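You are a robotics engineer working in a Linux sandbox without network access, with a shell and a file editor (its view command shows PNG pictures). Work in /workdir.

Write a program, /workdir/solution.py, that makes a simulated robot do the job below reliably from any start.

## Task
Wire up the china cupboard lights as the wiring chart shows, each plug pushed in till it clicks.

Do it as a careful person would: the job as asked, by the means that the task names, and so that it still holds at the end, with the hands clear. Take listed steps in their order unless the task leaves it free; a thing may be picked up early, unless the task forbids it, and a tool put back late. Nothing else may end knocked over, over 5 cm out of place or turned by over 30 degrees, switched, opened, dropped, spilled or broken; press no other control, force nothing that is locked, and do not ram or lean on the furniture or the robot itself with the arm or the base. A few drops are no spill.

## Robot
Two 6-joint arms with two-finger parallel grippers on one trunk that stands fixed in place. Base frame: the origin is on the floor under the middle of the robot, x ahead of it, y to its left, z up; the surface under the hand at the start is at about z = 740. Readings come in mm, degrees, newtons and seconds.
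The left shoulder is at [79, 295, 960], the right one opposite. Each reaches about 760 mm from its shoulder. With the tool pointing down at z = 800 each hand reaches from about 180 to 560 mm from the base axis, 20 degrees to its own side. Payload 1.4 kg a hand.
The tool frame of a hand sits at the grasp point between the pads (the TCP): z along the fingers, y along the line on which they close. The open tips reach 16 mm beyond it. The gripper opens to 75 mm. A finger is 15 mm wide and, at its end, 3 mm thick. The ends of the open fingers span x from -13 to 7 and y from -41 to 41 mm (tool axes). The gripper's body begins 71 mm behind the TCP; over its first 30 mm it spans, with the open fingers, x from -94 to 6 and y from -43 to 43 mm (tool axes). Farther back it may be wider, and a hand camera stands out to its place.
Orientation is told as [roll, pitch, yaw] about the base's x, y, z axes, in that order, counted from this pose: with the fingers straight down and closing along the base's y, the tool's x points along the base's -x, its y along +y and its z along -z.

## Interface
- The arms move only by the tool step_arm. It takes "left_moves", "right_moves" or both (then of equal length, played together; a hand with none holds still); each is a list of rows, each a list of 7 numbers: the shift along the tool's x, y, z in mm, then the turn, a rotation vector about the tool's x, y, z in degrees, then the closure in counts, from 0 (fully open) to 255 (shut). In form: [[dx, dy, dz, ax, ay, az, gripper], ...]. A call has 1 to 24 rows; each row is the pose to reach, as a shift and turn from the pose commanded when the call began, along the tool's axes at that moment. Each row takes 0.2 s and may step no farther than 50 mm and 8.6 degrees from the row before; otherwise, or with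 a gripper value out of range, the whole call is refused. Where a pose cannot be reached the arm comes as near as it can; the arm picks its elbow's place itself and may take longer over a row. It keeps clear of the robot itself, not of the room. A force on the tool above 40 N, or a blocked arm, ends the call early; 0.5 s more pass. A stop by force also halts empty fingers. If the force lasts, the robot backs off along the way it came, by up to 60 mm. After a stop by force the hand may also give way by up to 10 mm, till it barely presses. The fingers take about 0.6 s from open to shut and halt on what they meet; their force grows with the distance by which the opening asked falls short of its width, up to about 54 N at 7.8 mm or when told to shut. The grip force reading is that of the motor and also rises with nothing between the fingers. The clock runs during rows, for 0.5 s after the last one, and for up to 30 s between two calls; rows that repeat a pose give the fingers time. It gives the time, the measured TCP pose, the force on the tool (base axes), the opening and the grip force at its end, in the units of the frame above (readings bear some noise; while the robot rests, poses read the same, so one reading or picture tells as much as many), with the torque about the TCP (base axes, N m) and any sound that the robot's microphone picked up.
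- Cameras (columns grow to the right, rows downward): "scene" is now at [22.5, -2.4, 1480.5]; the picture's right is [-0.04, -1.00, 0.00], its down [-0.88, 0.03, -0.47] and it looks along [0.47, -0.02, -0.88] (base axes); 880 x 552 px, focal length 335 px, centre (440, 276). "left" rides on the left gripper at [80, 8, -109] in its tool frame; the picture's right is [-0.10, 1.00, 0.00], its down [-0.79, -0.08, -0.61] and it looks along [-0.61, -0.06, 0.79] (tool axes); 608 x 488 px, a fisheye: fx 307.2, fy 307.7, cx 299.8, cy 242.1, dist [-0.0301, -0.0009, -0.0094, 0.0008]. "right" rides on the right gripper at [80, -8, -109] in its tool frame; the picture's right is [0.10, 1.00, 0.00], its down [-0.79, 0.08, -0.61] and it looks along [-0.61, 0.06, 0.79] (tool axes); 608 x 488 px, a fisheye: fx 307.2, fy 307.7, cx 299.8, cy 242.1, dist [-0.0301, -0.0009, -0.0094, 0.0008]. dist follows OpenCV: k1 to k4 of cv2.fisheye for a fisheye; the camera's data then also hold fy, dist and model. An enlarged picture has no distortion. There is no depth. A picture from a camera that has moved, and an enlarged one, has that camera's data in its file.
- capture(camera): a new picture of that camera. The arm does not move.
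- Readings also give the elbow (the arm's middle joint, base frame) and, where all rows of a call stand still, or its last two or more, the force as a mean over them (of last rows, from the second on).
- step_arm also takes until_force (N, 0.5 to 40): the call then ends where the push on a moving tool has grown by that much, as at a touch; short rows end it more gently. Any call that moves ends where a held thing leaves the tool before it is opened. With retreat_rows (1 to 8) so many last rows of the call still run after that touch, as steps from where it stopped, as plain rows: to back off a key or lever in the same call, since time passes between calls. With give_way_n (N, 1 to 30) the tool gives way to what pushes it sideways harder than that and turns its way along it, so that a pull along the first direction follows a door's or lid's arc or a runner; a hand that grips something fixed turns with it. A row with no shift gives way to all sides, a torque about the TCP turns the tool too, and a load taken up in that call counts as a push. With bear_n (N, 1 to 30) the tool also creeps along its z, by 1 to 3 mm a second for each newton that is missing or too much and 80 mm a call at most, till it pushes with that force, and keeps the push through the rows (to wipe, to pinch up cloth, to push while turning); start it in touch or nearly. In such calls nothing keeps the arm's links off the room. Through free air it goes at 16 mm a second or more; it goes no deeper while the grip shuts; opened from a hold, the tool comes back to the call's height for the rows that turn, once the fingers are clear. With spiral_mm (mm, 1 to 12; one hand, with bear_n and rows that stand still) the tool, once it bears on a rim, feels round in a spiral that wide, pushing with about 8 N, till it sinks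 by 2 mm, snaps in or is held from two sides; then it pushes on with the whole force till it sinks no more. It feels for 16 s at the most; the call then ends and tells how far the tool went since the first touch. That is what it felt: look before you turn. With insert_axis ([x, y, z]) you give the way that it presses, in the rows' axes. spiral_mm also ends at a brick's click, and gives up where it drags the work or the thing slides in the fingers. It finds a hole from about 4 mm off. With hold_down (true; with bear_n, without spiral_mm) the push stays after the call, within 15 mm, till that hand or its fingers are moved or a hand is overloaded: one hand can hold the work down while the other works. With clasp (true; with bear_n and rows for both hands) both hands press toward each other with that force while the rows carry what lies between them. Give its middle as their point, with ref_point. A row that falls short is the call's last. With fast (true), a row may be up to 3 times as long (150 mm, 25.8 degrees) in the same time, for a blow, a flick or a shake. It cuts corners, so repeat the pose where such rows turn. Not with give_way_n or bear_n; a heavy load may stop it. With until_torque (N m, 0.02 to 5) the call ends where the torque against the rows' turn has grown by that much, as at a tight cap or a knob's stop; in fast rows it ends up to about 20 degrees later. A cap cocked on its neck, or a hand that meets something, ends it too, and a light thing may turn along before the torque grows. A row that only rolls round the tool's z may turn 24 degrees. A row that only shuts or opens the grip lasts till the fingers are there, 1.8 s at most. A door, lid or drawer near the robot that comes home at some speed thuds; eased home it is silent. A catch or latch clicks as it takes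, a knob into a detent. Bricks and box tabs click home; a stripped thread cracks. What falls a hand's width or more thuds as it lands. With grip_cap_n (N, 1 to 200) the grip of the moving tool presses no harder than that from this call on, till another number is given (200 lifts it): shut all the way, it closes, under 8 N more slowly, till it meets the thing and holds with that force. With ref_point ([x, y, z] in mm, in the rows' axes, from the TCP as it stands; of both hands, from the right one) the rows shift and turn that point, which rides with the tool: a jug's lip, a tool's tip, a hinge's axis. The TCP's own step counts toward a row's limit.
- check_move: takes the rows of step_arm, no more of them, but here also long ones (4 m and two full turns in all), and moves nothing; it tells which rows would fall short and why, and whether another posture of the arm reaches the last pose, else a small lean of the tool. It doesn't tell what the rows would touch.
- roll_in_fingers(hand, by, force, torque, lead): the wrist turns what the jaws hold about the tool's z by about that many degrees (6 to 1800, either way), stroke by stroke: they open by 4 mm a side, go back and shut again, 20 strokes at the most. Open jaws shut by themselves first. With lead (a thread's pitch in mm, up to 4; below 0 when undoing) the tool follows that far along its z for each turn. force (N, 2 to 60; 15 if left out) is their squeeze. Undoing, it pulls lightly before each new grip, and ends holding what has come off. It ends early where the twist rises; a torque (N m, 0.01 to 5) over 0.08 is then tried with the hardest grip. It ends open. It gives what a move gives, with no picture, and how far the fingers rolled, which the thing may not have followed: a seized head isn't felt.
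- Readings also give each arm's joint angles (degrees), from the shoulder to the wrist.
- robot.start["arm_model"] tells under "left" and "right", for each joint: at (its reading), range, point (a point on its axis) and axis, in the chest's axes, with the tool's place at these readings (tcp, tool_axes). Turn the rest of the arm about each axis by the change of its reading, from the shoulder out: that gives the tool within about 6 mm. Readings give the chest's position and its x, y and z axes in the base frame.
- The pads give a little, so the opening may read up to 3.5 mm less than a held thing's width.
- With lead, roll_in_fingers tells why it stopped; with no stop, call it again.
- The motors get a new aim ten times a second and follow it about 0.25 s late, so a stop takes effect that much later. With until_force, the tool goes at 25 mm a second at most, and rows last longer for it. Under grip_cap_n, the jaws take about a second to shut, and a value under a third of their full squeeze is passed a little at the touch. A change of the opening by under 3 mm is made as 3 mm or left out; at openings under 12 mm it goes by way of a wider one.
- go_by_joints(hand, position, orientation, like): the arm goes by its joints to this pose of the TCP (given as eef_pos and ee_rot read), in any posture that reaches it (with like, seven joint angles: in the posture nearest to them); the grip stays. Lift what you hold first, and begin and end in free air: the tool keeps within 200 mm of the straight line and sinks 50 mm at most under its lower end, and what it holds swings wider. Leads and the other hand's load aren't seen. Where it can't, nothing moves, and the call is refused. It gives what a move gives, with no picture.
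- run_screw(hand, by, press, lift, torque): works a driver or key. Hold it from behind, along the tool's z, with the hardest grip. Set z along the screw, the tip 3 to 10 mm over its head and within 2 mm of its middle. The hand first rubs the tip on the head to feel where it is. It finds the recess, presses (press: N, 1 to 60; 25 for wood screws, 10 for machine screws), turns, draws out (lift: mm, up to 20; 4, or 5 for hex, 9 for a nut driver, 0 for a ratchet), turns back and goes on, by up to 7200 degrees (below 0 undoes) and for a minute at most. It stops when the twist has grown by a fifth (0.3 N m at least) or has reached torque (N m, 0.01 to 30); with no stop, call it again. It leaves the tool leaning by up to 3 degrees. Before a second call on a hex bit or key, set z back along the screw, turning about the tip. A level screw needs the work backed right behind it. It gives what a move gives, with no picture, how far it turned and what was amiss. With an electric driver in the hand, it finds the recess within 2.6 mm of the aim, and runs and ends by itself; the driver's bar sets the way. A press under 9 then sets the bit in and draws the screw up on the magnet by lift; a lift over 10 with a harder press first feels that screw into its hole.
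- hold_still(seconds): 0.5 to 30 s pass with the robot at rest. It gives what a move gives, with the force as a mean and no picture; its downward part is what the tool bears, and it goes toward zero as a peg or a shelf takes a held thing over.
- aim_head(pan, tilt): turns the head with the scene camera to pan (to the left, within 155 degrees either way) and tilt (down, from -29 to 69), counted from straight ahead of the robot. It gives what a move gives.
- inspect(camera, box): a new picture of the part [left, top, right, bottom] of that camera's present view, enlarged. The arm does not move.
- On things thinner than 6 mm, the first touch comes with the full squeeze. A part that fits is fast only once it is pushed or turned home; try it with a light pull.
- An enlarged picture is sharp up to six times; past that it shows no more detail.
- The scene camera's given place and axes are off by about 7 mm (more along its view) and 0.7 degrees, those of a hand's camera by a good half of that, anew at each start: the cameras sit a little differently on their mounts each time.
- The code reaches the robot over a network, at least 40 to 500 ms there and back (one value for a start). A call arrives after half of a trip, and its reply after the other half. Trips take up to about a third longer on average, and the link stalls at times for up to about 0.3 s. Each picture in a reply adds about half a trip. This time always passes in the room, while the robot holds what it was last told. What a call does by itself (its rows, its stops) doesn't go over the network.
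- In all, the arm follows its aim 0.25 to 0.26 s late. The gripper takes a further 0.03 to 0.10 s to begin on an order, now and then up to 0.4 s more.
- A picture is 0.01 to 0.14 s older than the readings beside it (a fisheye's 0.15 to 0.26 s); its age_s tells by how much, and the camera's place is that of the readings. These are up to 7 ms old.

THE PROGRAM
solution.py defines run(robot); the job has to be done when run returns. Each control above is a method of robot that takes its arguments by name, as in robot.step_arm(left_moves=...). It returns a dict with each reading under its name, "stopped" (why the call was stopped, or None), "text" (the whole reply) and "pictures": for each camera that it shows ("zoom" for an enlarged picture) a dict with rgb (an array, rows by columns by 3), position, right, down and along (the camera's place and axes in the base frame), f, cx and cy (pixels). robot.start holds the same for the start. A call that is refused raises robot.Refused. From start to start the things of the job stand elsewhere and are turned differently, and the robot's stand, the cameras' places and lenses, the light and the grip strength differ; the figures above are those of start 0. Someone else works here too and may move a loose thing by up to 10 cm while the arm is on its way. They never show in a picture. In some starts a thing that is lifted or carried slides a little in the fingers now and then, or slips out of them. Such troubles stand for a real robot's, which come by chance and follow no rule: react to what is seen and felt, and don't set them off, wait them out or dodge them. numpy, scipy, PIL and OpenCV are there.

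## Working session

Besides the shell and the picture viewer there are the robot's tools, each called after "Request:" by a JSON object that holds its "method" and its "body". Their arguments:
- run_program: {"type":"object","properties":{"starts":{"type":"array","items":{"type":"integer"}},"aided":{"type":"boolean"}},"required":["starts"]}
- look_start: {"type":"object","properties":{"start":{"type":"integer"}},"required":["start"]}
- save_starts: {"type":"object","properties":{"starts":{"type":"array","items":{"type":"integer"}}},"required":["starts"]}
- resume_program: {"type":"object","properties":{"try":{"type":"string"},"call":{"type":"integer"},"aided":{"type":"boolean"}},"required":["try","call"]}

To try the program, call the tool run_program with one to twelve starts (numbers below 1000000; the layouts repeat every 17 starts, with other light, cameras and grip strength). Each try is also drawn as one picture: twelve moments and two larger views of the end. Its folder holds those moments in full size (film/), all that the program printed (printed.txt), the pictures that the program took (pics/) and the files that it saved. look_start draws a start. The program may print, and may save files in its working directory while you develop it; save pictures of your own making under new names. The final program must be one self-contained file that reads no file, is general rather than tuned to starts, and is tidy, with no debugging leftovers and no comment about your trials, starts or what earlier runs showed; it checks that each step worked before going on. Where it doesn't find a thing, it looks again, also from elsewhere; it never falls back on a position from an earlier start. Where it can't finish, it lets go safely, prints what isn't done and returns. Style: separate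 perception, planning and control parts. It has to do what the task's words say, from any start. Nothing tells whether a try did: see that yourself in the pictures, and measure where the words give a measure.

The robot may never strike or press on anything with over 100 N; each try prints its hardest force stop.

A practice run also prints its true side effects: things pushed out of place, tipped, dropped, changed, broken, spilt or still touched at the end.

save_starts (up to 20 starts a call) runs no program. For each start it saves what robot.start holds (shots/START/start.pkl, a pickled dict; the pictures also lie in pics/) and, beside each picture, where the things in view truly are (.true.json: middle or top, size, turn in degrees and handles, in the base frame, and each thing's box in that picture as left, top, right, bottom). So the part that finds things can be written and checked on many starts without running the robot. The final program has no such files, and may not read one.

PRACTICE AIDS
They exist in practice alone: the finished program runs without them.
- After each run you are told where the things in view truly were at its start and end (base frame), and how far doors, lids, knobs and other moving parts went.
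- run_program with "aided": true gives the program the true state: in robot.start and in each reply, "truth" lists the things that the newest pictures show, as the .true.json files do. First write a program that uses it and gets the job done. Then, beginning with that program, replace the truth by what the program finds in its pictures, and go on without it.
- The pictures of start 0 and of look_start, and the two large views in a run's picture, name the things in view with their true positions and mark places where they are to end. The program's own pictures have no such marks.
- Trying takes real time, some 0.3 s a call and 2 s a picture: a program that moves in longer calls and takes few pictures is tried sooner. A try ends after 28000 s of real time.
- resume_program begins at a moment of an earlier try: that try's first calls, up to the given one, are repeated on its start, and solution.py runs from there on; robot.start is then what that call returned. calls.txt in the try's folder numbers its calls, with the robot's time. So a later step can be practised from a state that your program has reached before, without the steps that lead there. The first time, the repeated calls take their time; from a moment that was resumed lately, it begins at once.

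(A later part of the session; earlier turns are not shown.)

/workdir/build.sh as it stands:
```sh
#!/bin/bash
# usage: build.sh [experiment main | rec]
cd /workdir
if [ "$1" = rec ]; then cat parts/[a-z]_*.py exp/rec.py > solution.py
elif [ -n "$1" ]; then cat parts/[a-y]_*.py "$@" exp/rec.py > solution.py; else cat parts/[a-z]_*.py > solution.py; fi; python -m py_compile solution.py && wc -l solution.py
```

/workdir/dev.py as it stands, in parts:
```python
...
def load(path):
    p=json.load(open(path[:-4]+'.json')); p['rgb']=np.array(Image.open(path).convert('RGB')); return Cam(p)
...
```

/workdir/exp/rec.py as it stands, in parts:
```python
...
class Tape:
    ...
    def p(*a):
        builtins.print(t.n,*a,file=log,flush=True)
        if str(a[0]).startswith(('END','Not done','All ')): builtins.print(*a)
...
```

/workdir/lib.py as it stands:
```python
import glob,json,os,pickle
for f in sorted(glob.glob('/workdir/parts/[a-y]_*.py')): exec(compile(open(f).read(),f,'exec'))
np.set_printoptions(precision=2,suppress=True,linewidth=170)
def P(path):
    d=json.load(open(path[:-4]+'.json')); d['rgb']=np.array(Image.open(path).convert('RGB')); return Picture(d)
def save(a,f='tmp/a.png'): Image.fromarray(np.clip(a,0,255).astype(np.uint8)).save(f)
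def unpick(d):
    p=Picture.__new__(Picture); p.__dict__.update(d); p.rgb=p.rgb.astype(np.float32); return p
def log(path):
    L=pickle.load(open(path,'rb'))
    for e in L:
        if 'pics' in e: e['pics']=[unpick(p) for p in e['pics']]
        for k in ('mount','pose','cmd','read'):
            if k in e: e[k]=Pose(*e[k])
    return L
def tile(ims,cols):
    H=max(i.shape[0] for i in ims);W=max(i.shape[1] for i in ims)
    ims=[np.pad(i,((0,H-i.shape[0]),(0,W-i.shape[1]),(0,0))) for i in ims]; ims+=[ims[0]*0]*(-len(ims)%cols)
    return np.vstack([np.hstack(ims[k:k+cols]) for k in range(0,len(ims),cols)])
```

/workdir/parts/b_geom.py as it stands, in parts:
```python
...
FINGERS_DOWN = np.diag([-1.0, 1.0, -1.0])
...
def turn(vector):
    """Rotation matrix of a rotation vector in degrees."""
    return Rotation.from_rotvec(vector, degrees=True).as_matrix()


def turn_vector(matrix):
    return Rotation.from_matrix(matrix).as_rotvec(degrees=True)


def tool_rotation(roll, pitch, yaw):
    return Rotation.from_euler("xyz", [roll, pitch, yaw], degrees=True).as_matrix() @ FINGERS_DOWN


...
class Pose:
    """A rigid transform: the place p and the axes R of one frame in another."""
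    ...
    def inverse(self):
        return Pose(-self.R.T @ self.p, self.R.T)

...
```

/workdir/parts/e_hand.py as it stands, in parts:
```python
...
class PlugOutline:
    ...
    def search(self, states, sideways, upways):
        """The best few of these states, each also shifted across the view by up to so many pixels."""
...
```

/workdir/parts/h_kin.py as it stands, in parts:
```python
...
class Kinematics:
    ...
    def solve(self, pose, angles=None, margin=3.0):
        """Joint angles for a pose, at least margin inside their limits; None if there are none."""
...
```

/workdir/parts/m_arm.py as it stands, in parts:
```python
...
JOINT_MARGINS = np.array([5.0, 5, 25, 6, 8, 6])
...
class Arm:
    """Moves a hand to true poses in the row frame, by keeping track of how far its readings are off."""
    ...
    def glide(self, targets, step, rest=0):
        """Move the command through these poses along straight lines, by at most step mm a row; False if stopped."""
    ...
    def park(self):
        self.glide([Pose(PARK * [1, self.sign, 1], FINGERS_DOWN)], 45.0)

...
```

```bash
cd /workdir && cat runs/023_start8/log.txt | cut -c1-200; cat parts/g_survey.py parts/d_trace.py
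```

```text
10 SURVEY w7[-78,336,26 -56,290,26] r6[-164,209,6 -159,159,6] w9[-71,-79,-16 -58,-22,-12]c b7[-90,-193,-12 -82,-142,-6]c w10[-76,-251,-8 -82,-301,-6]cc
10 LIFT left red175>395 pitch 0
16 left mount [  80.4    7.7 -108.4] [  82.3   11.4 -109.8] [  82.4   11.4 -109.9] 3
18   LAG [-21.  -21.8  -4.7   2.3   3.2 -24.9] [-1.2  2.6  0. ]
21   cord [2. 2. 0.] [-0.2 -3.3 -2.5  2.2]
22   LAG [  0.3   2.1 -60.1  -0.1   0.6  -4. ] [ 0.5 -0.2  0.5]
22 SETBACK something is in the way of the fingers
28 SURVEY w7[-78,336,26 -56,290,26] r6[-164,209,6 -159,159,6] w8[-71,-79,-16 -58,-22,-12]c b7[-90,-193,-12 -82,-142,-6]c w9[-82,-301,-6 -76,-251,-8]cc
28 LIFT left red175>490 pitch 0
31   cord [2. 1. 0.] [-0.1 -1.5 -1.2  2.3]
32   LAG [ -1.3   0.6 -55.9  -0.    0.2  -0.1] [ 0.2 -0.2  0.3]
32 SETBACK something is in the way of the fingers
38 SURVEY w7[-78,336,26 -56,290,26] r6[-164,209,6 -159,159,6] w8[-71,-79,-16 -58,-22,-12]c b7[-90,-192,-10 -82,-142,-6]c w10[-76,-251,-8 -82,-301,-6]cc
38 LIFT right blue-157>-415 pitch 0
44 right mount [  80.5   -8.5 -109.9] [  79.2   -4.8 -108. ] [  79.2   -4.8 -108. ] 3
48   cord [0. 0. 0.] False
52   felt [0.4 1.3 2.5] [-0.5  0.2  5.4]
59   widths [2.0, 2.0, 2.0, 2.0]
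66 SURVEY w7[-78,336,26 -56,290,26] r6[-164,209,6 -159,159,6] w7[-69,-80,-18 -58,-22,-12] w7[-76,-251,-8 -82,-301,-6]
66 LIFT right white-31>-95 pitch 1
69   cord [ 0. -1.  0.] [-2.9  0.2 -4.5  2.1]
73   felt [0.5 0.7 1.2] [-0.3 -0.5  3.4]
79   widths [2.0, 2.0, 2.0, 2.0]
86 SURVEY w7[-78,336,26 -56,290,26] r6[-164,209,6 -159,159,6] w7[-89,-98,6 -89,-61,8] w7[-76,-251,-8 -82,-301,-6]
86 LIFT left red175>85 pitch 0
89   cord [1. 2. 0.] [-0.4 -0.7 -0.4  2.2]
90   LAG [ -0.9   0.8 -53.8  -0.3  -0.1  -0.1] [-0.2  0.1  0.7]
90 SETBACK something is in the way of the fingers
96 SURVEY w7[-78,336,26 -56,290,26] r6[-164,209,6 -159,159,6] w7[-89,-98,6 -89,-61,8] w7[-76,-251,-8 -82,-301,-6]
96 LIFT right red175>-415 pitch 0
99   cord [2. 0. 0.] [ 0.5  0.7 -4.5  4.9]
100   LAG [  1.8  -1.2 -43.4   0.    0.2   0.2] [-0.1 -2.4  1. ]
100 SETBACK something is in the way of the fingers
106 SURVEY w7[-78,336,26 -56,290,26] r6[-164,209,6 -159,159,6] w7[-89,-98,6 -89,-61,8] w7[-76,-251,-8 -82,-301,-6]
106 LIFT left white274>490 pitch 1
109   cord [1. 2. 0.] [ 0.4 -2.7  0.5  1.7]
112   felt [ 1.2 -1.2 -1.6] [-1.1  1.   4.7]
118   widths [2.0, 2.0, 2.0, 2.0]
125 SURVEY w24[-116,511,-14 -147,462,-18] r6[-164,209,6 -159,159,6] w7[-89,-98,6 -89,-61,8] w7[-76,-251,-8 -82,-301,-6]
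125 LIFT right red175>245 pitch -15
128   cord [ 1. -1.  0.] [ 0.  -0.4 -2.   4.1]
129   LAG [ -2.1   0.3 -20.1   0.8   0.1   0. ] [ 0.8  0.  -0.2]
129 SETBACK something is in the way of the fingers
135 SURVEY w24[-116,511,-14 -147,462,-18] r6[-164,209,6 -159,159,6] w7[-89,-98,6 -89,-61,8] w6[-76,-251,-8 -82,-301,-6]
135 LIFT left red175>320 pitch 0
136   STOP stopped in row 14 (left hand): the arm was blocked (arm near the robot's body); the commanded pose is now the measured one
137   LAG [ -2.5 -19.1  -4.4  -0.4   0.   -4.7] [-0.2  3.   0.8]
137 SETBACK the hand did not get there
139   LAG [-8.5  0.4 12.6 -0.3 -0.2  0.2] [ 0.4  0.1 -0.6]
143 SURVEY w24[-147,462,-18 -116,511,-14] r6[-164,209,6 -159,159,6] w7[-89,-98,6 -89,-61,8] w6[-82,-301,-6 -76,-251,-8]
143 END 0 setbacks 6 lifts 10 moves 0


# ======================================================================================
# Perception: the whole table, as the head camera shows it
# ======================================================================================

SURVEY_LOW, SURVEY_HIGH = (-340, -490), (20, 570)
UNTRACED = 120.0


@dataclass(eq=False)
class Lead:
    plugs: tuple
    cord: Cord
    covers: list = field(default_factory=list)  # (lead, how far from this one's middle) for each that lies across it

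    @property
    def colour(self):
        return self.plugs[0].colour

    @property
    def sockets(self):
        return {plug.socket for plug in self.plugs if plug.socket}

    @cached_property
    def line(self):
        """Points a millimetre apart along the whole lead, from one plug's front to the other's."""
        path = self.cord.path
        first, last = sorted(self.plugs, key=lambda plug: np.linalg.norm(plug.tail[:2] - path[0]))
        fronts = [(plug.middle + PLUG_LENGTH / 2 * heading(plug.yaw))[:2] for plug in (first, last)]
        corners = np.vstack([fronts[0], path, fronts[1]])
        lengths = np.r_[0, np.cumsum(np.linalg.norm(np.diff(corners, axis=0), axis=1))]
        return np.stack([np.interp(np.arange(lengths[-1]), lengths, values) for values in corners.T], axis=1)

    @property
    def span(self):
        return self.line[:, 1].min(), self.line[:, 1].max()

    def mate(self, plug):
        return self.plugs[plug is self.plugs[0]]


class Survey:
    """The leads, each with its two plugs; filled tells the colour of the plug that was put in each socket."""

    def __init__(self, pictures, camera, filled, earlier=None):
        self.view = TopView(pictures, camera, SURVEY_LOW, SURVEY_HIGH)
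        self.filled, self.plugs, self.leads = list(filled), [], []
        for colour in COLOURS:
            count = sum(link.colour == colour for link in WIRING)
            seated = [seated_plug(colour, socket) for socket in filled if filled[socket] == colour]
            plugs = (seated + self.view.plugs(colour))[:2 * count + 1]
            leads = self._pair(plugs, earlier.leads if earlier else [])
            self.leads += sorted(leads, key=lambda lead: lead.cord.cost - UNTRACED * len(lead.sockets))[:count]
            self.plugs += plugs
        for a, b in itertools.combinations(self.leads, 2):
            self._cross(a, b)

    def _cross(self, a, b):
        """Where two leads cross, the one whose colour is broken lies under the other."""
        gaps = cdist(a.line, b.line)
        labels, count = ndimage.label(gaps < 2.5, np.ones((3, 3)))
        for places in ndimage.minimum_position(gaps, labels, range(1, count + 1)):
            shown = [self.view.at(self.view.masks[lead.colour], lead.line[max(k - 5, 0):k + 6]).min()
                     for lead, k in zip((a, b), places)]
            if abs(shown[0] - shown[1]) > 0.2:
                under, over, k = (a, b, places[0]) if shown[0] < shown[1] else (b, a, places[1])
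                under.covers.append((over, abs(k - len(under.line) / 2)))

    def _pair(self, plugs, earlier):
        """Match plugs in twos by their cords; two that were a lead before and have not moved are likely to be one."""
        cords = {}
        for plug in plugs if len(plugs) > 1 else ():
            others = [other for other in plugs if other is not plug]
            for other, cord in zip(others, trace_cords(self.view, plug, others)):
                pair = frozenset((plug, other))
                cords[pair] = min(cords.get(pair, cord), cord, key=lambda c: c.cost)

        def cost(pair):
            unmoved = any(all(min(np.linalg.norm(new.middle - old.middle) for new in pair) < 15 for old in lead.plugs)
                          for lead in earlier)
            return min(cords[pair].cost, UNTRACED / 3 if unmoved else UNTRACED)

        def best(rest):
            if not rest:
                return 0.0, []
            total, leads = best(rest[1:])
            options = [(total + 0.9 * UNTRACED * rest[0].score, leads)]
            for other in rest[1:]:
                pair = frozenset((rest[0], other))
                total, leads = best([plug for plug in rest if plug not in pair])
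                options.append((total + cost(pair), leads + [Lead((rest[0], other), cords[pair])]))
            return min(options, key=lambda option: option[0])

        return best(plugs)[1]


Cord = namedtuple("Cord", "cost path")
TRACE_STEP, TRACE_BENDS, TRACE_BEAM = 4.0, np.array([-24.0, -15, -9, -4, 0, 4, 9, 15, 24]), 350


def trace_cords(view, plug, others):
    """Follow a plug's cord through a top view: the smoothest way, of a cord's length, to each other plug."""
    own = cv2.GaussianBlur(view.masks[plug.colour], (0, 0), 1.1)
    foreign = np.maximum.reduce([mask for colour, mask in view.masks.items() if colour != plug.colour])
    likely = np.maximum.reduce([np.minimum(own / 0.85, 1), 0.6 * cv2.dilate(foreign, disc(1.5)), 0.4 * ~view.seen])
    tails = np.array([view.apparent(other.tail)[:2] for other in others])
    places, yaws = view.apparent(plug.tail)[None, :2], np.array([plug.yaw + 180.0])
    bends, costs, history, best = np.zeros(1), np.zeros(1), [], [(np.inf, 0, 0)] * len(others)
    for step in range(1, int(1.2 * CORD_LENGTH / TRACE_STEP)):
        parent, bend = np.repeat(np.arange(len(costs)), len(TRACE_BENDS)), np.tile(TRACE_BENDS, len(costs))
        yaws = yaws[parent] + bend
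        stride = TRACE_STEP * np.stack([np.cos(np.radians(yaws)), np.sin(np.radians(yaws))], axis=1)
        places = places[parent] + stride
        costs = (costs[parent] + 2 - view.at(likely, places) - view.at(likely, places - stride / 2)
                 + (bend / 30) ** 2 + ((bend - bends[parent]) / 24) ** 2)
        order = np.argsort(costs)
        cells = np.round(np.c_[places / 2, yaws % 360 / 8][order]) @ [1e6, 1e3, 1]
        keep = order[np.sort(np.unique(cells, return_index=True)[1])[:TRACE_BEAM]]
        places, yaws, bends, costs = places[keep], yaws[keep], bend[keep], costs[keep]
        history.append((places, parent[keep]))
        for k, other in enumerate(others):
            length = CORD_LENGTH - 14 * sum(end.socket is not None for end in (plug, other))
            total = (costs + ((places - tails[k]) ** 2).sum(axis=1) / 12 + (wrap(yaws - other.yaw) / 22) ** 2
                     + ((step * TRACE_STEP - length) / 13) ** 2)
            best[k] = min(best[k], (total.min(), step, total.argmin()))
    cords = []
    for cost, step, index in best:
        path = []
        for places, parent in history[step - 1::-1]:
            path.append(places[index])
            index = parent[index]
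        cords.append(Cord(float(cost), np.array(path[::-1])))
    return cords


def match_cord(view, lead, place, reach):
    """The shift that lays a lead's line on its colour in another view, best near this place; None if none does."""
    shifts = np.moveaxis(np.mgrid[-reach:reach + 1, -reach:reach + 1], 0, -1).reshape(-1, 2)
    points = lead.line[::3] + shifts[:, None]
    shown, seen = view.at(view.masks[lead.colour], points), view.at(view.seen.astype(np.float32), points)
    near = np.exp(-(np.linalg.norm(lead.line[::3] - place[:2], axis=1) / 35) ** 2) + 0.1
    scores = shown @ near / np.maximum(seen @ near, 0.3 * near.sum())
    return np.r_[shifts[scores.argmax()], 0.0] if scores.max() > 0.45 else None
```

```bash
cd /workdir && python view.py cols=1 w=1000 023_8:s10,s125 && cat > exp/chk.py <<'EOF'
def run(robot):
    import json
    arms=[Arm(robot,s) for s in ('left','right')]
    out=[]
    for arm in arms: arm.park()
    for arm in arms[:1]:
        arm.glide([Pose([300,150,900],FINGERS_DOWN)],45)
        for y in (-150,-75,0,75,150,225,300):
            for pitch in (0,-15):
                for yaw in (-135,-90,-45,0,45,90,135):
                    R=turn(4*Y)@tool_rotation(0,pitch,yaw)
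                    poses=[Pose([x,y,756],R) for x in range(290,130,-10)]
                    steps=[arm.commanded.inverse()@p for p in poses]
                    rows=[[*s.p.tolist(),*turn_vector(s.R).tolist(),0] for s in steps]
                    try: r=robot.check_move(**{arm.side+'_moves':rows})
                    except robot.Refused as e: r={'text':'REF '+str(e)}
                    ik=[arm.kinematics.solve(p,margin=JOINT_MARGINS) is not None for p in poses]
                    out.append((y,pitch,yaw,{k:v for k,v in r.items() if k!='pictures'},ik))
    json.dump(out,open('chk.json','w'))
    print('END',out[50][3])
EOF
./build.sh exp/chk.py
```

```text
1727 solution.py
```

View /workdir/tmp/a.png

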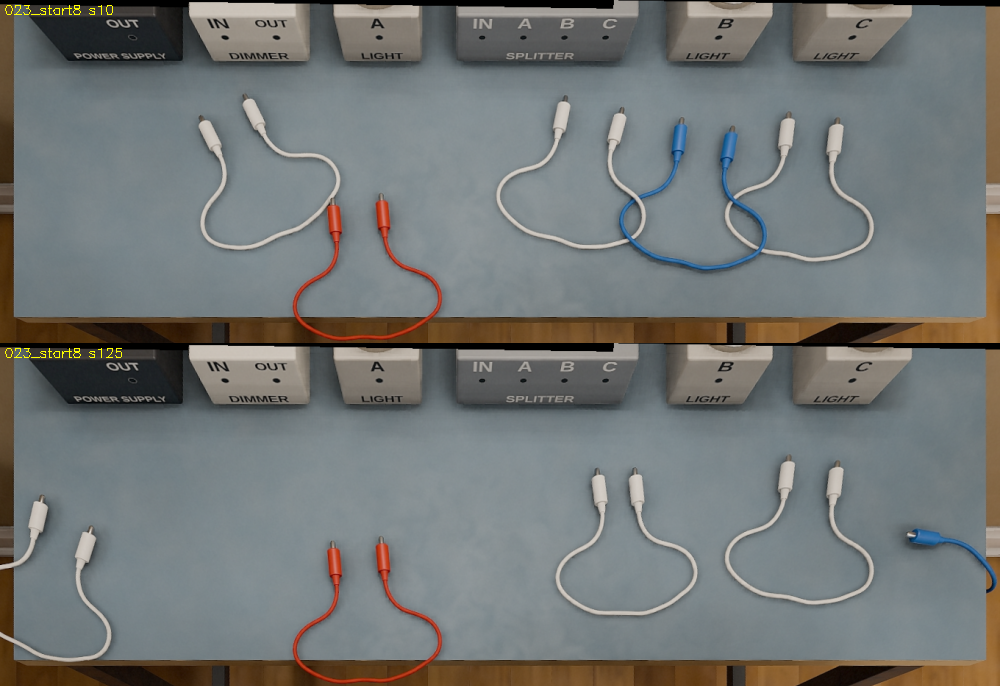

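Request:
{"method": "run_program", "body": {"starts": [8]}}

```text
start 8: the program ran to its end; ended at 45 s after 101 calls; force stops 0; side effects: none; picture: runs/024_start8/film.png
truly, at the start (base frame, mm): red lead middle [239.0, 87.0, 742.0]; red plug middle [319.0, 119.0, 746.0], turned -85.0 degrees; red plug middle [324.0, 70.0, 746.0], turned -85.0 degrees; blue lead middle [314.0, -246.0, 745.0]; blue plug middle [401.0, -232.0, 746.0], turned -97.0 degrees; blue plug middle [393.0, -283.0, 747.0], turned -101.0 degrees; white lead middle [342.0, 187.0, 742.0]; white plug middle [405.0, 246.0, 746.0], turned -64.0 degrees; white plug middle [427.0, 201.0, 746.0], turned -64.0 degrees; white lead middle [336.0, -122.0, 743.0]; white plug middle [424.0, -112.0, 746.0], turned -102.0 degrees; white plug middle [412.0, -169.0, 746.0], turned -105.0 degrees; white lead middle [322.0, -356.0, 742.0]; white plug middle [407.0, -341.0, 746.0], turned -97.0 degrees; white plug middle [401.0, -391.0, 746.0], turned -97.0 degrees
truly, at the end (base frame, mm): red lead middle [239.0, 87.0, 742.0]; red plug middle [319.0, 119.0, 746.0], turned -85.0 degrees; red plug middle [324.0, 70.0, 746.0], turned -85.0 degrees; blue lead middle [314.0, -246.0, 745.0]; blue plug middle [401.0, -232.0, 746.0], turned -97.0 degrees; blue plug middle [393.0, -283.0, 747.0], turned -101.0 degrees; white lead middle [342.0, 187.0, 742.0]; white plug middle [405.0, 246.0, 746.0], turned -64.0 degrees; white plug middle [427.0, 201.0, 746.0], turned -64.0 degrees; white lead middle [336.0, -122.0, 743.0]; white plug middle [424.0, -112.0, 746.0], turned -102.0 degrees; white plug middle [412.0, -169.0, 746.0], turned -105.0 degrees; white lead middle [322.0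, -356.0, 742.0]; white plug middle [407.0, -341.0, 746.0], turned -97.0 degrees; white plug middle [401.0, -391.0, 746.0], turned -97.0 degrees
END {'stopped': None, 'text': "left hand would fall short: row 8, 9, 10, 11, 12, 13, 14, 15, 16 (row 8: the arm would meet the robot's body; short by 5.0 mm and 0.0 degrees; no clear posture reaches the last pose from here)", 'left hand would fall short': "row 8, 9, 10, 11, 12, 13, 14, 15, 16 (row 8: the arm would meet the robot's body; short by 5.0 mm and 0.0 degrees; no clear posture reaches the last pose from here)"}
```

```bash
cd /workdir && python - <<'EOF'
import json,re
o=json.load(open('runs/024_start8/chk.json'))
last=None
for y,p,yaw,r,ik in o:
    t=r['text']; m=re.search(r'row ([\d, ]+)',t)
    rows=[int(k) for k in m.group(1).replace(',',' ').split()] if m and 'fall short' in t else []
    first=300-10*rows[0] if rows else 0
    ikf=next((290-10*k for k,v in enumerate(ik) if not v),0)
    why='B' if 'body' in t else 'R' if 'REF' in t else 'o' if rows else ' '
    if (y,p)!=last: print(); print('%5d %4d'%(y,p),end=' '); last=(y,p)
    print('| %4d: %3d%s %3d'%(yaw,first,why,ikf),end=' ')
print()
print(set(re.sub(r'[\d.]+,? ?','',r['text']) for _,_,_,r,_ in o))
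EOF
```

```text
 -150    0 | -135: 260B   0 |  -90: 290o 290 |  -45: 290o 290 |    0: 160B 290 |   45: 200B 190 |   90: 290o 290 |  135: 290o 290 
 -150  -15 | -135: 250B   0 |  -90: 220B   0 |  -45: 240B   0 |    0: 280B   0 |   45: 250B 240 |   90: 290o 290 |  135: 290o 290 
  -75    0 | -135: 260B   0 |  -90: 220B   0 |  -45: 200B   0 |    0: 160B   0 |   45: 200B 160 |   90: 290o 290 |  135: 290o 290 
  -75  -15 | -135: 250B   0 |  -90: 220B   0 |  -45: 240B   0 |    0: 280B   0 |   45: 250B 200 |   90: 290o 290 |  135: 290o 290 
    0    0 | -135: 260B   0 |  -90: 220B   0 |  -45: 200B   0 |    0: 160B   0 |   45: 200B   0 |   90: 290o 290 |  135: 290o 290 
    0  -15 | -135: 250B   0 |  -90: 220B   0 |  -45: 240B   0 |    0: 280B   0 |   45: 250B 170 |   90: 290o 290 |  135: 290o 290 
   75    0 | -135: 260B   0 |  -90: 220B   0 |  -45: 200B   0 |    0: 160B   0 |   45: 200B   0 |   90: 290o 290 |  135: 290o 290 
   75  -15 | -135: 250B   0 |  -90: 220B   0 |  -45: 240B   0 |    0: 280B   0 |   45: 250B 140 |   90: 290o 290 |  135: 290o 290 
  150    0 | -135: 260B 170 |  -90: 220B   0 |  -45: 200B   0 |    0: 160B 140 |   45: 200B 180 |   90: 230o 290 |  135: 290o 290 
  150  -15 | -135: 250B 180 |  -90: 220B 200 |  -45: 240B 210 |    0: 280B 200 |   45: 250B 180 |   90: 290o 290 |  135: 290o 290 
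  225    0 | -135: 260B 250 |  -90: 220B 210 |  -45: 200B 190 |    0: 180B 190 |   45: 200B 210 |   90: 220B 250 |  135: 290o 290 
  225  -15 | -135: 250B 290 |  -90: 220B 240 |  -45: 240B 250 |    0: 280B 250 |   45: 250B 240 |   90: 220B 230 |  135: 290o 290 
  300    0 | -135: 290o 290 |  -90: 220B 240 |  -45: 200B 210 |    0: 190B 200 |   45: 200B 210 |   90: 220B 240 |  135: 290o 290 
  300  -15 | -135: 290o 290 |  -90: 220B 250 |  -45: 240B 260 |    0: 280B 270 |   45: 250B 260 |   90: 220B 250 |  135: 290o 290 
{"left hand would fall short: row (row : the arm would meet the robot's body; short by mm and degrees; no clear posture reaches the last pose from here)", 'left hand would fall short: row (row : joint at its end (is at the shoulder); short by mm and degrees; no clear posture reaches the last pose from here)', "left hand would fall short: row (row : the arm can't take that pose from this posture; short by mm and degrees; no clear posture reaches the last pose from here)"}
```

```bash
cd /workdir && cat > exp/chk.py <<'EOF'
def run(robot):
    import json
    arms=[Arm(robot,s) for s in ('left','right')]
    out=[]
    for arm in arms: arm.park()
    for arm in arms[:1]:
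        arm.glide([Pose([300,150,900],FINGERS_DOWN)],45)
        for y in (0,380,460):
          for z in ((756,780,800,825,850) if y==0 else (756,)):
            for g in ((0,170) if z==756 and y==0 else (170,)):
              for pitch in (0,-15,-36):
                for yaw in (-180,-135,-110,-90,-70,-45,-20,0,20,45):
                    if y and yaw not in (-90,0): continue
                    R=tool_rotation(0,pitch,yaw)
                    poses=[Pose([x,y,z],R) for x in range(356,120,-10)]
                    steps=[arm.commanded.inverse()@p for p in poses]
                    rows=[[*s.p.tolist(),*turn_vector(s.R).tolist(),g] for s in steps]
                    try: r=robot.check_move(**{arm.side+'_moves':rows})
                    except robot.Refused as e: r={'text':'REF '+str(e)}
                    out.append((y,z,g,pitch,yaw,r['text']))
    json.dump(out,open('chk.json','w'))
    print('END',robot.start['chest position'])
EOF
./build.sh exp/chk.py
```

```text
1729 solution.py
```

Request:
{"method": "run_program", "body": {"starts": [3]}}

```text
start 3: the program ran to its end; ended at 39 s after 195 calls; force stops 0; side effects: none; picture: runs/025_start3/film.png
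truly, at the start (base frame, mm): red lead middle [309.0, 79.0, 742.0]; red plug middle [393.0, 59.0, 746.0], turned -120.0 degrees; red plug middle [368.0, 16.0, 746.0], turned -120.0 degrees; blue lead middle [384.0, -262.0, 744.0]; blue plug middle [469.0, -279.0, 746.0], turned -119.0 degrees; blue plug middle [445.0, -323.0, 746.0], turned -119.0 degrees; white lead middle [317.0, 240.0, 742.0]; white plug middle [402.0, 225.0, 746.0], turned -117.0 degrees; white plug middle [379.0, 181.0, 746.0], turned -117.0 degrees; white lead middle [381.0, -194.0, 743.0]; white plug middle [460.0, -159.0, 746.0], turned -83.0 degrees; white plug middle [466.0, -207.0, 747.0], turned -82.0 degrees; white lead middle [308.0, -430.0, 742.0]; white plug middle [384.0, -388.0, 746.0], turned -78.0 degrees; white plug middle [394.0, -437.0, 746.0], turned -78.0 degrees
truly, at the end (base frame, mm): red lead middle [309.0, 79.0, 742.0]; red plug middle [393.0, 59.0, 746.0], turned -120.0 degrees; red plug middle [368.0, 16.0, 746.0], turned -120.0 degrees; blue lead middle [384.0, -262.0, 744.0]; blue plug middle [469.0, -279.0, 746.0], turned -119.0 degrees; blue plug middle [445.0, -323.0, 746.0], turned -119.0 degrees; white lead middle [317.0, 240.0, 742.0]; white plug middle [402.0, 225.0, 746.0], turned -117.0 degrees; white plug middle [379.0, 181.0, 746.0], turned -117.0 degrees; white lead middle [381.0, -194.0, 743.0]; white plug middle [460.0, -159.0, 746.0], turned -83.0 degrees; white plug middle [466.0, -207.0, 747.0], turned -82.0 degrees; white lead middle [308.0, -430.0, 742.0]; white plug middle [384.0, -388.0, 746.0], turned -78.0 degrees; white plug middle [394.0, -437.0, 746.0], turned -78.0 degrees
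END [-0.1, 0.2, 960.1]
```

```bash
cd /workdir && cat > tmp/chk2.py <<'EOF'
import json,re
o=json.load(open('runs/025_start3/chk.json'))
last=None; D=[]
for y,z,g,p,yaw,t in o:
    m=re.search(r'row ([\d, ]+)',t)
    rows=[int(k) for k in m.group(1).replace(',',' ').split()] if m and 'fall short' in t else []
    first=366-10*rows[0] if rows else 0
    s=re.search(r'short by ([\d.]+)',t)
    if s and 'body' in t and rows[0]>1: first+=min(10,float(s.group(1))); D.append((y,z,g,p,yaw,first))
    why='B' if 'body' in t else 'R' if 'REF' in t else 'o' if rows else ' '
    if (y,z,g,p)!=last: print(); print('%4d %4d %4d %4d'%(y,z,g,p),end=' '); last=(y,z,g,p)
    print('| %4d: %3d%s'%(yaw,first,why),end=' ')
EOF
python tmp/chk2.py
```

```text
   0  756    0    0 | -180: 356o | -135: 275B | -110: 255B |  -90: 226B |  -70: 226B |  -45: 213B |  -20: 192B |    0: 171B |   20: 191B |   45: 212B 
   0  756    0  -15 | -180: 356o | -135: 261B | -110: 246B |  -90: 226B |  -70: 231B |  -45: 256B |  -20: 286B |    0: 295B |   20: 291B |   45: 270B 
   0  756    0  -36 | -180: 356o | -135: 236B | -110: 236B |  -90: 226B |  -70: 236B |  -45: 274B |  -20: 310B |    0: 320B |   20: 315B |   45: 286B 
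   0  756  170    0 | -180: 356o | -135: 275B | -110: 255B |  -90: 226B |  -70: 226B |  -45: 213B |  -20: 192B |    0: 171B |   20: 191B |   45: 212B 
   0  756  170  -15 | -180: 356o | -135: 261B | -110: 246B |  -90: 226B |  -70: 231B |  -45: 256B |  -20: 286B |    0: 295B |   20: 291B |   45: 270B 
   0  756  170  -36 | -180: 356o | -135: 236B | -110: 236B |  -90: 226B |  -70: 236B |  -45: 274B |  -20: 310B |    0: 320B |   20: 315B |   45: 286B 
   0  780  170    0 | -180: 356o | -135: 275B | -110: 255B |  -90: 226B |  -70: 226B |  -45: 213B |  -20: 192B |    0: 171B |   20: 191B |   45: 212B 
   0  780  170  -15 | -180: 356o | -135: 261B | -110: 246B |  -90: 226B |  -70: 231B |  -45: 243B |  -20: 270B |    0: 276B |   20: 266B |   45: 242B 
   0  780  170  -36 | -180: 356o | -135: 226B | -110: 230B |  -90: 226B |  -70: 236B |  -45: 274B |  -20: 310B |    0: 320B |   20: 315B |   45: 286B 
   0  800  170    0 | -180: 356o | -135: 273B | -110: 255B |  -90: 226B |  -70: 226B |  -45: 213B |  -20: 192B |    0: 171B |   20: 191B |   45: 212B 
   0  800  170  -15 | -180: 356o | -135: 241B | -110: 236B |  -90: 226B |  -70: 231B |  -45: 225B |  -20: 206B |    0: 186B |   20: 206B |   45: 222B 
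   0  800  170  -36 | -180: 356o | -135: 216B | -110: 223B |  -90: 226B |  -70: 236B |  -45: 274B |  -20: 310B |    0: 320B |   20: 315B |   45: 286B 
   0  825  170    0 | -180: 356o | -135: 236B | -110: 231B |  -90: 216B |  -70: 216B |  -45: 206B |  -20: 186B |    0: 171B |   20: 186B |   45: 206B 
   0  825  170  -15 | -180: 356o | -135: 222B | -110: 223B |  -90: 220B |  -70: 221B |  -45: 213B |  -20: 196B |    0: 180B |   20: 196B |   45: 213B 
   0  825  170  -36 | -180: 356o | -135: 210B | -110: 215B |  -90: 222B |  -70: 230B |  -45: 260B |  -20: 294B |    0: 302B |   20: 294B |   45: 261B 
   0  850  170    0 | -180: 356o | -135: 214B | -110: 215B |  -90: 206B |  -70: 206B |  -45: 200B |  -20: 186B |    0: 171B |   20: 186B |   45: 200B 
   0  850  170  -15 | -180: 356o | -135: 206B | -110: 212B |  -90: 210B |  -70: 210B |  -45: 201B |  -20: 186B |    0: 174B |   20: 186B |   45: 201B 
   0  850  170  -36 | -180: 356o | -135: 205B | -110: 210B |  -90: 211B |  -70: 212B |  -45: 206B |  -20: 192B |    0: 176B |   20: 192B |   45: 226o 
 380  756  170    0 |  -90: 226B |    0: 194B 
 380  756  170  -15 |  -90: 226B |    0: 295B 
 380  756  170  -36 |  -90: 356o |    0: 316B 
 460  756  170    0 |  -90: 266o |    0: 171B 
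 460  756  170  -15 |  -90: 356o |    0: 186B 
 460  756  170  -36 |  -90: 356o |    0: 214B 
```

```bash
cd /workdir && cat parts/d_table.py parts/c_row.py
```

```text
# ======================================================================================
# Perception: plugs and cords on the table
# ======================================================================================

@dataclass(eq=False)
class Plug:
    colour: str
    middle: np.ndarray
    yaw: float
    score: float = 1.0
    socket: tuple = None

    @property
    def tail(self):
        return self.middle - PLUG_TAIL * heading(self.yaw)


def seated_plug(colour, socket):
    return Plug(colour, SOCKETS[socket] - PLUG_LENGTH / 2 * X, 0.0, socket=socket)


def behind_units(points):
    """Which of these points lie in or behind a unit."""
    beside = np.min([np.abs(points[..., 1] - u.middle) - u.width / 2 for u in UNITS.values()], axis=0)
    return (points[..., 0] > 12) | ((points[..., 0] > -1.5) & (beside < 12))


class TopView:
    """The table as seen from straight above, at the height of a lying plug's axis, 1 mm a pixel."""

    def __init__(self, pictures, camera, low, high, masks=None):
        self.camera, self.corner = camera, np.array(low, float)
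        xs, ys = np.mgrid[low[0]:high[0], low[1]:high[1]]
        points = np.stack([xs, ys, np.full(xs.shape, PLUG_RADIUS)], -1)
        self.rgb, depth = np.zeros(points.shape, np.float32), np.zeros(xs.shape)
        for picture, hidden in zip(pictures, masks or [None] * len(pictures)):
            pixels = picture.pixels(camera.inverse()(points))
            inside = np.minimum(pixels, picture.size - pixels).min(axis=-1) * picture.shows(pixels)
            if hidden is not None:
                inside *= picture.sample(pixels, hidden) < 0.1
            colours, shared, better = picture.sample(pixels), (inside > 0) & (depth > 0), inside > depth
            if shared.sum() > 200:
                colours *= np.median((self.rgb[shared] + 1) / (colours[shared] + 1), axis=0)
            self.rgb[better], depth[better] = colours[better], inside[better]
        on_table = points + (points - camera.p) * (PLUG_RADIUS / max(camera.p[2] - PLUG_RADIUS, 1.0))
        self.seen = (depth > 0) & ~behind_units(on_table)
        self._classify()

    def _classify(self):
        """Tell the table top and the three colours of lead apart, by how each pixel differs from the table."""
        logs = np.log(cv2.GaussianBlur(self.rgb, (0, 0), 0.6) + 6)
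        blueness, greenness = logs[..., 2] - logs[..., 0], logs[..., 1] - (logs[..., 0] + logs[..., 2]) / 2
        bluish = self.seen & (blueness > 0.1)
        sample = bluish if bluish.sum() > 0.1 * self.seen.sum() else self.seen
        if not sample.any():
            sample = ~sample
        blueness, greenness = blueness - np.median(blueness[sample]), greenness - np.median(greenness[sample])
        plain = self.seen & (np.abs(blueness) < 0.13) & (np.abs(greenness) < 0.06)
        weight = cv2.GaussianBlur(plain.astype(np.float32), (0, 0), 12) + 1e-3
        level = cv2.GaussianBlur(logs[..., 0] * plain, (0, 0), 12) + 1e-3 * np.median(logs[..., 0][sample])
        lighter = logs[..., 0] - level / weight

        self.table = np.zeros(plain.shape, np.uint8)
        labels, count = ndimage.label(ndimage.binary_closing(ndimage.binary_opening(plain, disc(2)), disc(5)))
        if count:
            top = np.argwhere(labels == np.argmax(np.bincount(labels.ravel())[1:]) + 1)
            cv2.fillConvexPoly(self.table, cv2.convexHull(top[:, ::-1].astype(np.int32)), 1)

        neutral = ramp(blueness, -0.95, -0.8) * ramp(greenness, -0.16, -0.1)
        self.masks = {"red": ramp(-greenness - blueness / 2 + 0.35 * self.table, 0.8, 1.15),
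                      "blue": ramp(blueness, 0.25, 0.65),
                      "white": ramp(lighter, 0.08, 0.3) * ramp(-blueness, 0.08, 0.2) * neutral}
        self.masks = {colour: (mask * self.seen).astype(np.float32) for colour, mask in self.masks.items()}
        self.pins = (ramp(-lighter, 0.0, 0.3) * ramp(-blueness, 0.08, 0.25) * self.seen).astype(np.float32)
        self.things = np.maximum.reduce(list(self.masks.values()))

    def apparent(self, point):
        """Where a point above or below the view's plane appears in it."""
        ray = point - self.camera.p
        return self.camera.p + ray * (PLUG_RADIUS - self.camera.p[2]) / ray[2]

    def at(self, image, points):
        """Values of a map at points of the table; nought outside it."""
        places = np.moveaxis(np.asarray(points)[..., :2] - self.corner, -1, 0)
        return ndimage.map_coordinates(image, places, order=1, output=np.float32)

    def plugs(self, colour):
        """The plugs of a colour, best first: thick spots of it that have a plug's outline."""
        mask = self.masks[colour]
        thick = cv2.filter2D(mask, -1, disc(5.5) / disc(5.5).sum(), borderType=cv2.BORDER_CONSTANT)
        thick *= self.table
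        found = []
        while thick.max() > 0.7 and len(found) < 40:
            spot = np.unravel_index(np.argmax(thick), thick.shape)
            plug = self._fit_plug(colour, np.array([*(spot + self.corner), PLUG_RADIUS]))
            found.append(plug)
            cv2.circle(thick, (int(spot[1]), int(spot[0])), 9, 0, -1)
        kept = []
        for plug in sorted(found, key=lambda p: -p.score):
            if plug.score > 0.5 and all(np.linalg.norm(plug.middle - k.middle) > 10 and not
                                        (abs(np.cross(heading(k.yaw), plug.middle - k.middle)[2]) < 7
                                         and np.linalg.norm(plug.middle - k.middle) < 27) for k in kept):
                kept.append(plug)
        return kept

    def _fit_plug(self, colour, spot):
        half, reach = 46, 13
        slant = tuple(np.round((spot - self.camera.p)[:2] / (self.camera.p[2] - PLUG_RADIUS), 1))
        offsets = np.moveaxis(np.mgrid[-half:half + 1, -half:half + 1], 0, -1)
        colour_patch, pin_patch, seen = (self.at(image, spot[:2] + offsets) for image in
                                         (self.masks[colour], self.pins, self.seen.astype(np.float32)))
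        colour_patch += 0.35 * (1 - seen)

        def best_at(yaw):
            body, pin = plug_drawing(yaw % 360, slant, half - reach)
            response = (cv2.matchTemplate(colour_patch, body, cv2.TM_CCORR)
                        + cv2.matchTemplate(pin_patch, pin, cv2.TM_CCORR))
            score, column, row = (peaks(response, 1, 0.0) or [(0.0, reach, reach)])[0]
            return score, yaw, row, column

        coarse = max(best_at(yaw) for yaw in range(0, 360, 12))
        score, yaw, row, column = max(best_at(coarse[1] + change) for change in range(-8, 9, 2))
        return Plug(colour, spot + [row - reach, column - reach, 0.0], wrap(yaw), score)


def ramp(value, start, full):
    return np.clip((value - start) / (full - start), 0, 1)


def disc(radius):
    n = int(radius)
    return (np.hypot(*np.mgrid[-n:n + 1, -n:n + 1]) <= radius).astype(np.float32)


@lru_cache(maxsize=4000)
def plug_drawing(yaw, slant, half):
    """Weights that answer to a lying plug's colour and to its pin in a top view taken along this slant."""
    axis = heading(yaw)
    angles = np.linspace(0, 2 * np.pi, 24, endpoint=False)[:, None]
    ring = np.cos(angles) * np.cross(Z, axis) + np.sin(angles) * Z

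    def solid(*circles):
        points = np.vstack([along * axis + radius * ring for along, radius in circles])
        flat = (points[:, :2] + points[:, 2:] * np.array(slant) + half + 0.5) * 4 - 0.5
        canvas = np.zeros((8 * half + 4,) * 2, np.uint8)
        cv2.fillConvexPoly(canvas, cv2.convexHull(np.round(flat[:, ::-1]).astype(np.int32)), 1)
        return cv2.resize(canvas.astype(np.float32), None, fx=0.25, fy=0.25, interpolation=cv2.INTER_AREA)

    end = PLUG_LENGTH / 2
    body = solid((-end, PLUG_RADIUS), (end, PLUG_RADIUS))
    sleeve = np.maximum(solid((-end, SLEEVE_RADII[0]), (-end - SLEEVE_LENGTH, SLEEVE_RADII[1])) - body, 0)
    cord = solid((-end, CORD_RADIUS + 2), (-end - SLEEVE_LENGTH - 12, CORD_RADIUS + 2))
    pin = np.maximum(solid((end, PIN_RADIUS), (end + PIN_LENGTH - 1, PIN_RADIUS)) - body, 0)
    around = cv2.dilate(np.maximum(body + sleeve, pin), disc(4.5).astype(np.uint8)) - np.maximum(body + sleeve, cord)
    around = np.maximum(around, 0)
    weights = 0.8 * body / body.sum() + 0.2 * sleeve / max(sleeve.sum(), 10) - 0.9 * around / around.sum()
    return weights.astype(np.float32), (0.12 * pin / max(pin.sum(), 15)).astype(np.float32)


# ======================================================================================
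# Perception: where a camera is, from the labels and sockets on the units' fronts
# ======================================================================================

Landmark = namedtuple("Landmark", "text place size ink")
Sighting = namedtuple("Sighting", "landmark ray noise score")


def list_landmarks():
    marks = []
    for name, u in UNITS.items():
        for text, offset in [(u.name, 0.0), *u.sockets.items()]:
            width, height, shift, z = LETTERING[text]
            marks.append(Landmark(text, (FRONT_X, u.middle + offset + shift, z), (width, height), u.ink))
        for label in u.sockets:
            shape, ink = ("ring", +1) if name == "supply" else ("hole", -1)
            marks.append(Landmark(shape, tuple(SOCKETS[name, label]), (2 * SOCKET_RIM_RADIUS,) * 2, ink))
    return marks


LANDMARKS = list_landmarks()


@lru_cache(maxsize=None)
def landmark_drawing(text, size, ink, scale):
    """How a landmark looks from straight ahead, at scale mm a pixel, with a plain margin round it."""
    fine = scale / 4
    half = [4 * int(np.ceil((s / 2 + 2.0) / scale)) for s in size]
    if text in ("hole", "ring"):
        rows, columns = np.mgrid[-half[1]:half[1], -half[0]:half[0]] + 0.5
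        radius = np.hypot(rows, columns) * fine
        canvas = radius < SOCKET_RADIUS if text == "hole" else (radius > SOCKET_RADIUS) & (radius < SOCKET_RIM_RADIUS)
    else:
        font, x = ImageFont.load_default(100), 20.0
        sheet = Image.new("L", (130 * len(text) + 40, 160))
        for letter in text:
            ImageDraw.Draw(sheet).text((x, 20), letter, font=font, fill=255, stroke_width=3)
            x += font.getlength(letter) + 2
        inked = [round(s / fine / 2) for s in size]
        word = np.asarray(sheet.crop(sheet.getbbox()).resize([2 * n for n in inked], Image.BOX)) / 255.0
        canvas = np.pad(word, [(half[1] - inked[1],) * 2, (half[0] - inked[0],) * 2])
    small = cv2.resize(canvas.astype(np.float32), None, fx=0.25, fy=0.25, interpolation=cv2.INTER_AREA)
    return ink * cv2.GaussianBlur(small, (0, 0), 0.8)


def peaks(response, count, least):
    """The highest local maxima inside a response map, as (score, column, row) to a part of a pixel."""
    top = (response == ndimage.maximum_filter(response, 7)) & (response > least)
    top[[0, -1]] = top[:, [0, -1]] = False
    found = []
    for row, column in sorted(np.argwhere(top), key=lambda at: -response[tuple(at)])[:count]:
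        place = []
        for a, b, c in (response[row, column - 1:column + 2], response[row - 1:row + 2, column]):
            place.append(0.5 * (a - c) / min(a - 2 * b + c, -1e-6))
        found.append((float(response[row, column]), column + place[0], row + place[1]))
    return found


def sight_landmark(picture, hidden, camera, mark, reach, count):
    """Matches of one landmark within reach (sideways, up and down) of where this camera pose puts it."""
    to_camera = camera.inverse()
    middle = to_camera(mark.place)
    distance = np.linalg.norm(middle)
    if middle[2] < 0.3 * distance or -camera.p[0] < 0.3 * distance:
        return []
    if not picture.shows(picture.pixels(middle), -max(reach) * picture.focal[0] / distance):
        return []
    grain = distance / picture.focal[0]
    scale = 1.0 if max(reach) > 12 else 0.5 if grain > 0.25 else 0.25
    drawing = landmark_drawing(mark.text, mark.size, mark.ink, scale)
    extra = np.ceil(np.array(reach) / scale).astype(int)
    height, width = drawing.shape[0] + 2 * extra[1], drawing.shape[1] + 2 * extra[0]
    rows, columns = np.mgrid[:height, :width] - np.array([height - 1, width - 1])[:, None, None] / 2
    pixels = picture.pixels(to_camera(mark.place - scale * (columns[..., None] * Y + rows[..., None] * Z)))
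    grey = picture.sample(pixels).mean(axis=2)
    grey = cv2.GaussianBlur(grey, (0, 0), 0.6)
    seen = picture.shows(pixels)
    if hidden is not None:
        seen &= picture.sample(pixels, hidden) < 0.1
    if seen.sum() < 0.3 * drawing.size:
        return []
    share, mask = 1.0, None
    if max(reach) <= 3:
        mask = ndimage.minimum_filter(seen, 2 * extra[::-1] + 1)[extra[1]:-extra[1], extra[0]:-extra[0]]
        share = (np.abs(drawing) * mask).sum() / np.abs(drawing).sum()
        if share < 0.45:
            return []
        mask = mask.astype(np.float32)
    else:
        grey[~seen] = np.median(grey[seen])
    response = np.nan_to_num(cv2.matchTemplate(grey, drawing, cv2.TM_CCOEFF_NORMED, mask=mask), posinf=0, neginf=0)
    found = []
    for score, column, row in peaks(response, count, 0.5):
        place = mark.place - scale * ((column - extra[0]) * Y + (row - extra[1]) * Z)
        blur = np.hypot(0.13 * grain, 0.07) * (1 + 6 * max(0.0, 0.8 - score)) * (1 + 8 * (1 - share))
        found.append(Sighting(mark, unit(to_camera(place)), (blur + 0.06 * min(max(reach), 25)) / distance, score))
    return found


def sighting_equations(sightings, camera, pivot):
    """Residuals (n x 2) and their Jacobians (n x 2 x 6) for a shift and a turn of the camera about the pivot."""
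    places = np.array([s.landmark.place for s in sightings])
    rays = np.array([s.ray for s in sightings])
    noise = np.array([s.noise for s in sightings])[:, None]

    def residuals(pose):
        expected = unit(pose.inverse()(places))
        return 2 * (rays[:, :2] / (1 + rays[:, 2:]) - expected[:, :2] / (1 + expected[:, 2:])) / noise

    here = residuals(camera)
    steps = [camera.turned(step[3:], pivot).shifted(step[:3]) for step in 0.01 * np.eye(6)]
    return here, np.stack([(here - residuals(pose)) / 0.01 for pose in steps], axis=-1)


def agreeing_sightings(sightings, camera, pivot, offset, spread):
    """The largest set of sightings that one camera pose explains, grown from each of the best in turn."""
    residual, jacobian = sighting_equations(sightings, camera, pivot)
    marks = np.array([LANDMARKS.index(s.landmark) for s in sightings])
    worth = np.array([(s.score - 0.4) * (1.0 if len(s.landmark.text) == 1 or s.landmark.text.islower() else 1.5)
                      for s in sightings])
    best, best_worth = [], 0.0
    for seed in np.argsort(-worth)[:25]:
        step, cover, chosen, total = -offset, np.diag(spread ** 2), [], 0.0
        free = np.ones(len(sightings), bool)
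        while free.any():
            miss = residual - jacobian @ step
            inverse = np.linalg.inv(jacobian @ cover @ jacobian.transpose(0, 2, 1) + np.eye(2))
            distance = np.einsum("ni,nij,nj->n", miss, inverse, miss)
            free &= distance < 14
            gain = np.where(free, worth - 0.015 * distance, -1.0)
            k = np.argmax(gain + 0.03 * np.log(np.linalg.det(inverse)) * free - 9 * ~free) if chosen else seed
            if not free[k]:
                break
            blend = cover @ jacobian[k].T @ inverse[k]
            step, cover = step + blend @ miss[k], cover - blend @ jacobian[k] @ cover
            chosen.append(sightings[k])
            total += gain[k]
            free &= marks != marks[k]
        if total > best_worth:
            best, best_worth = chosen, total
    return best


def locate_camera(pictures, guess, pivot, spread, reach, masks=None, taken=()):
    """Pose in the row frame of the camera that took these pictures from one place.

    spread: how far the guess may be off, as a shift and a turn about the pivot.  masks: what hides the
    row in each picture.  taken: sockets with a plug in them.  Gives (pose, covariance, sightings) or None.
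    """
    spread = np.array(spread, float)
    covered = [tuple(SOCKETS[s]) for s in taken]
    marks = [m for m in LANDMARKS if m.place not in covered]
    camera, offset = guess, np.zeros(6)
    for window, count in ((reach, 4), ((8, 8), 2), ((2.5, 2.5), 1), ((1.2, 1.2), 1)):
        sightings = [s for picture, hidden in zip(pictures, masks or [None] * len(pictures)) for m in marks
                     for s in sight_landmark(picture, hidden, camera, m, window, count)]
        if sightings and count > 1:
            sightings = agreeing_sightings(sightings, camera, pivot + offset[:3], offset, spread)
        if len(sightings) < 3:
            return None
        for _ in range(6):
            residual, jacobian = sighting_equations(sightings, camera, pivot + offset[:3])
            weight = 1 / (1 + (residual ** 2).sum(axis=1) / 6)
            normal = np.einsum("n,nij,nik->jk", weight, jacobian, jacobian) + np.diag(spread ** -2.0)
            offset = offset + np.linalg.solve(normal, np.einsum("n,nij,ni->j", weight, jacobian, residual)
                                              - offset / spread ** 2)
            camera = guess.turned(offset[3:], pivot).shifted(offset[:3])
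    good = [s for s, w in zip(sightings, weight) if w > 0.35]
    if len({s.landmark for s in good}) < 4:
        return None
    return camera, np.linalg.inv(normal), good
```

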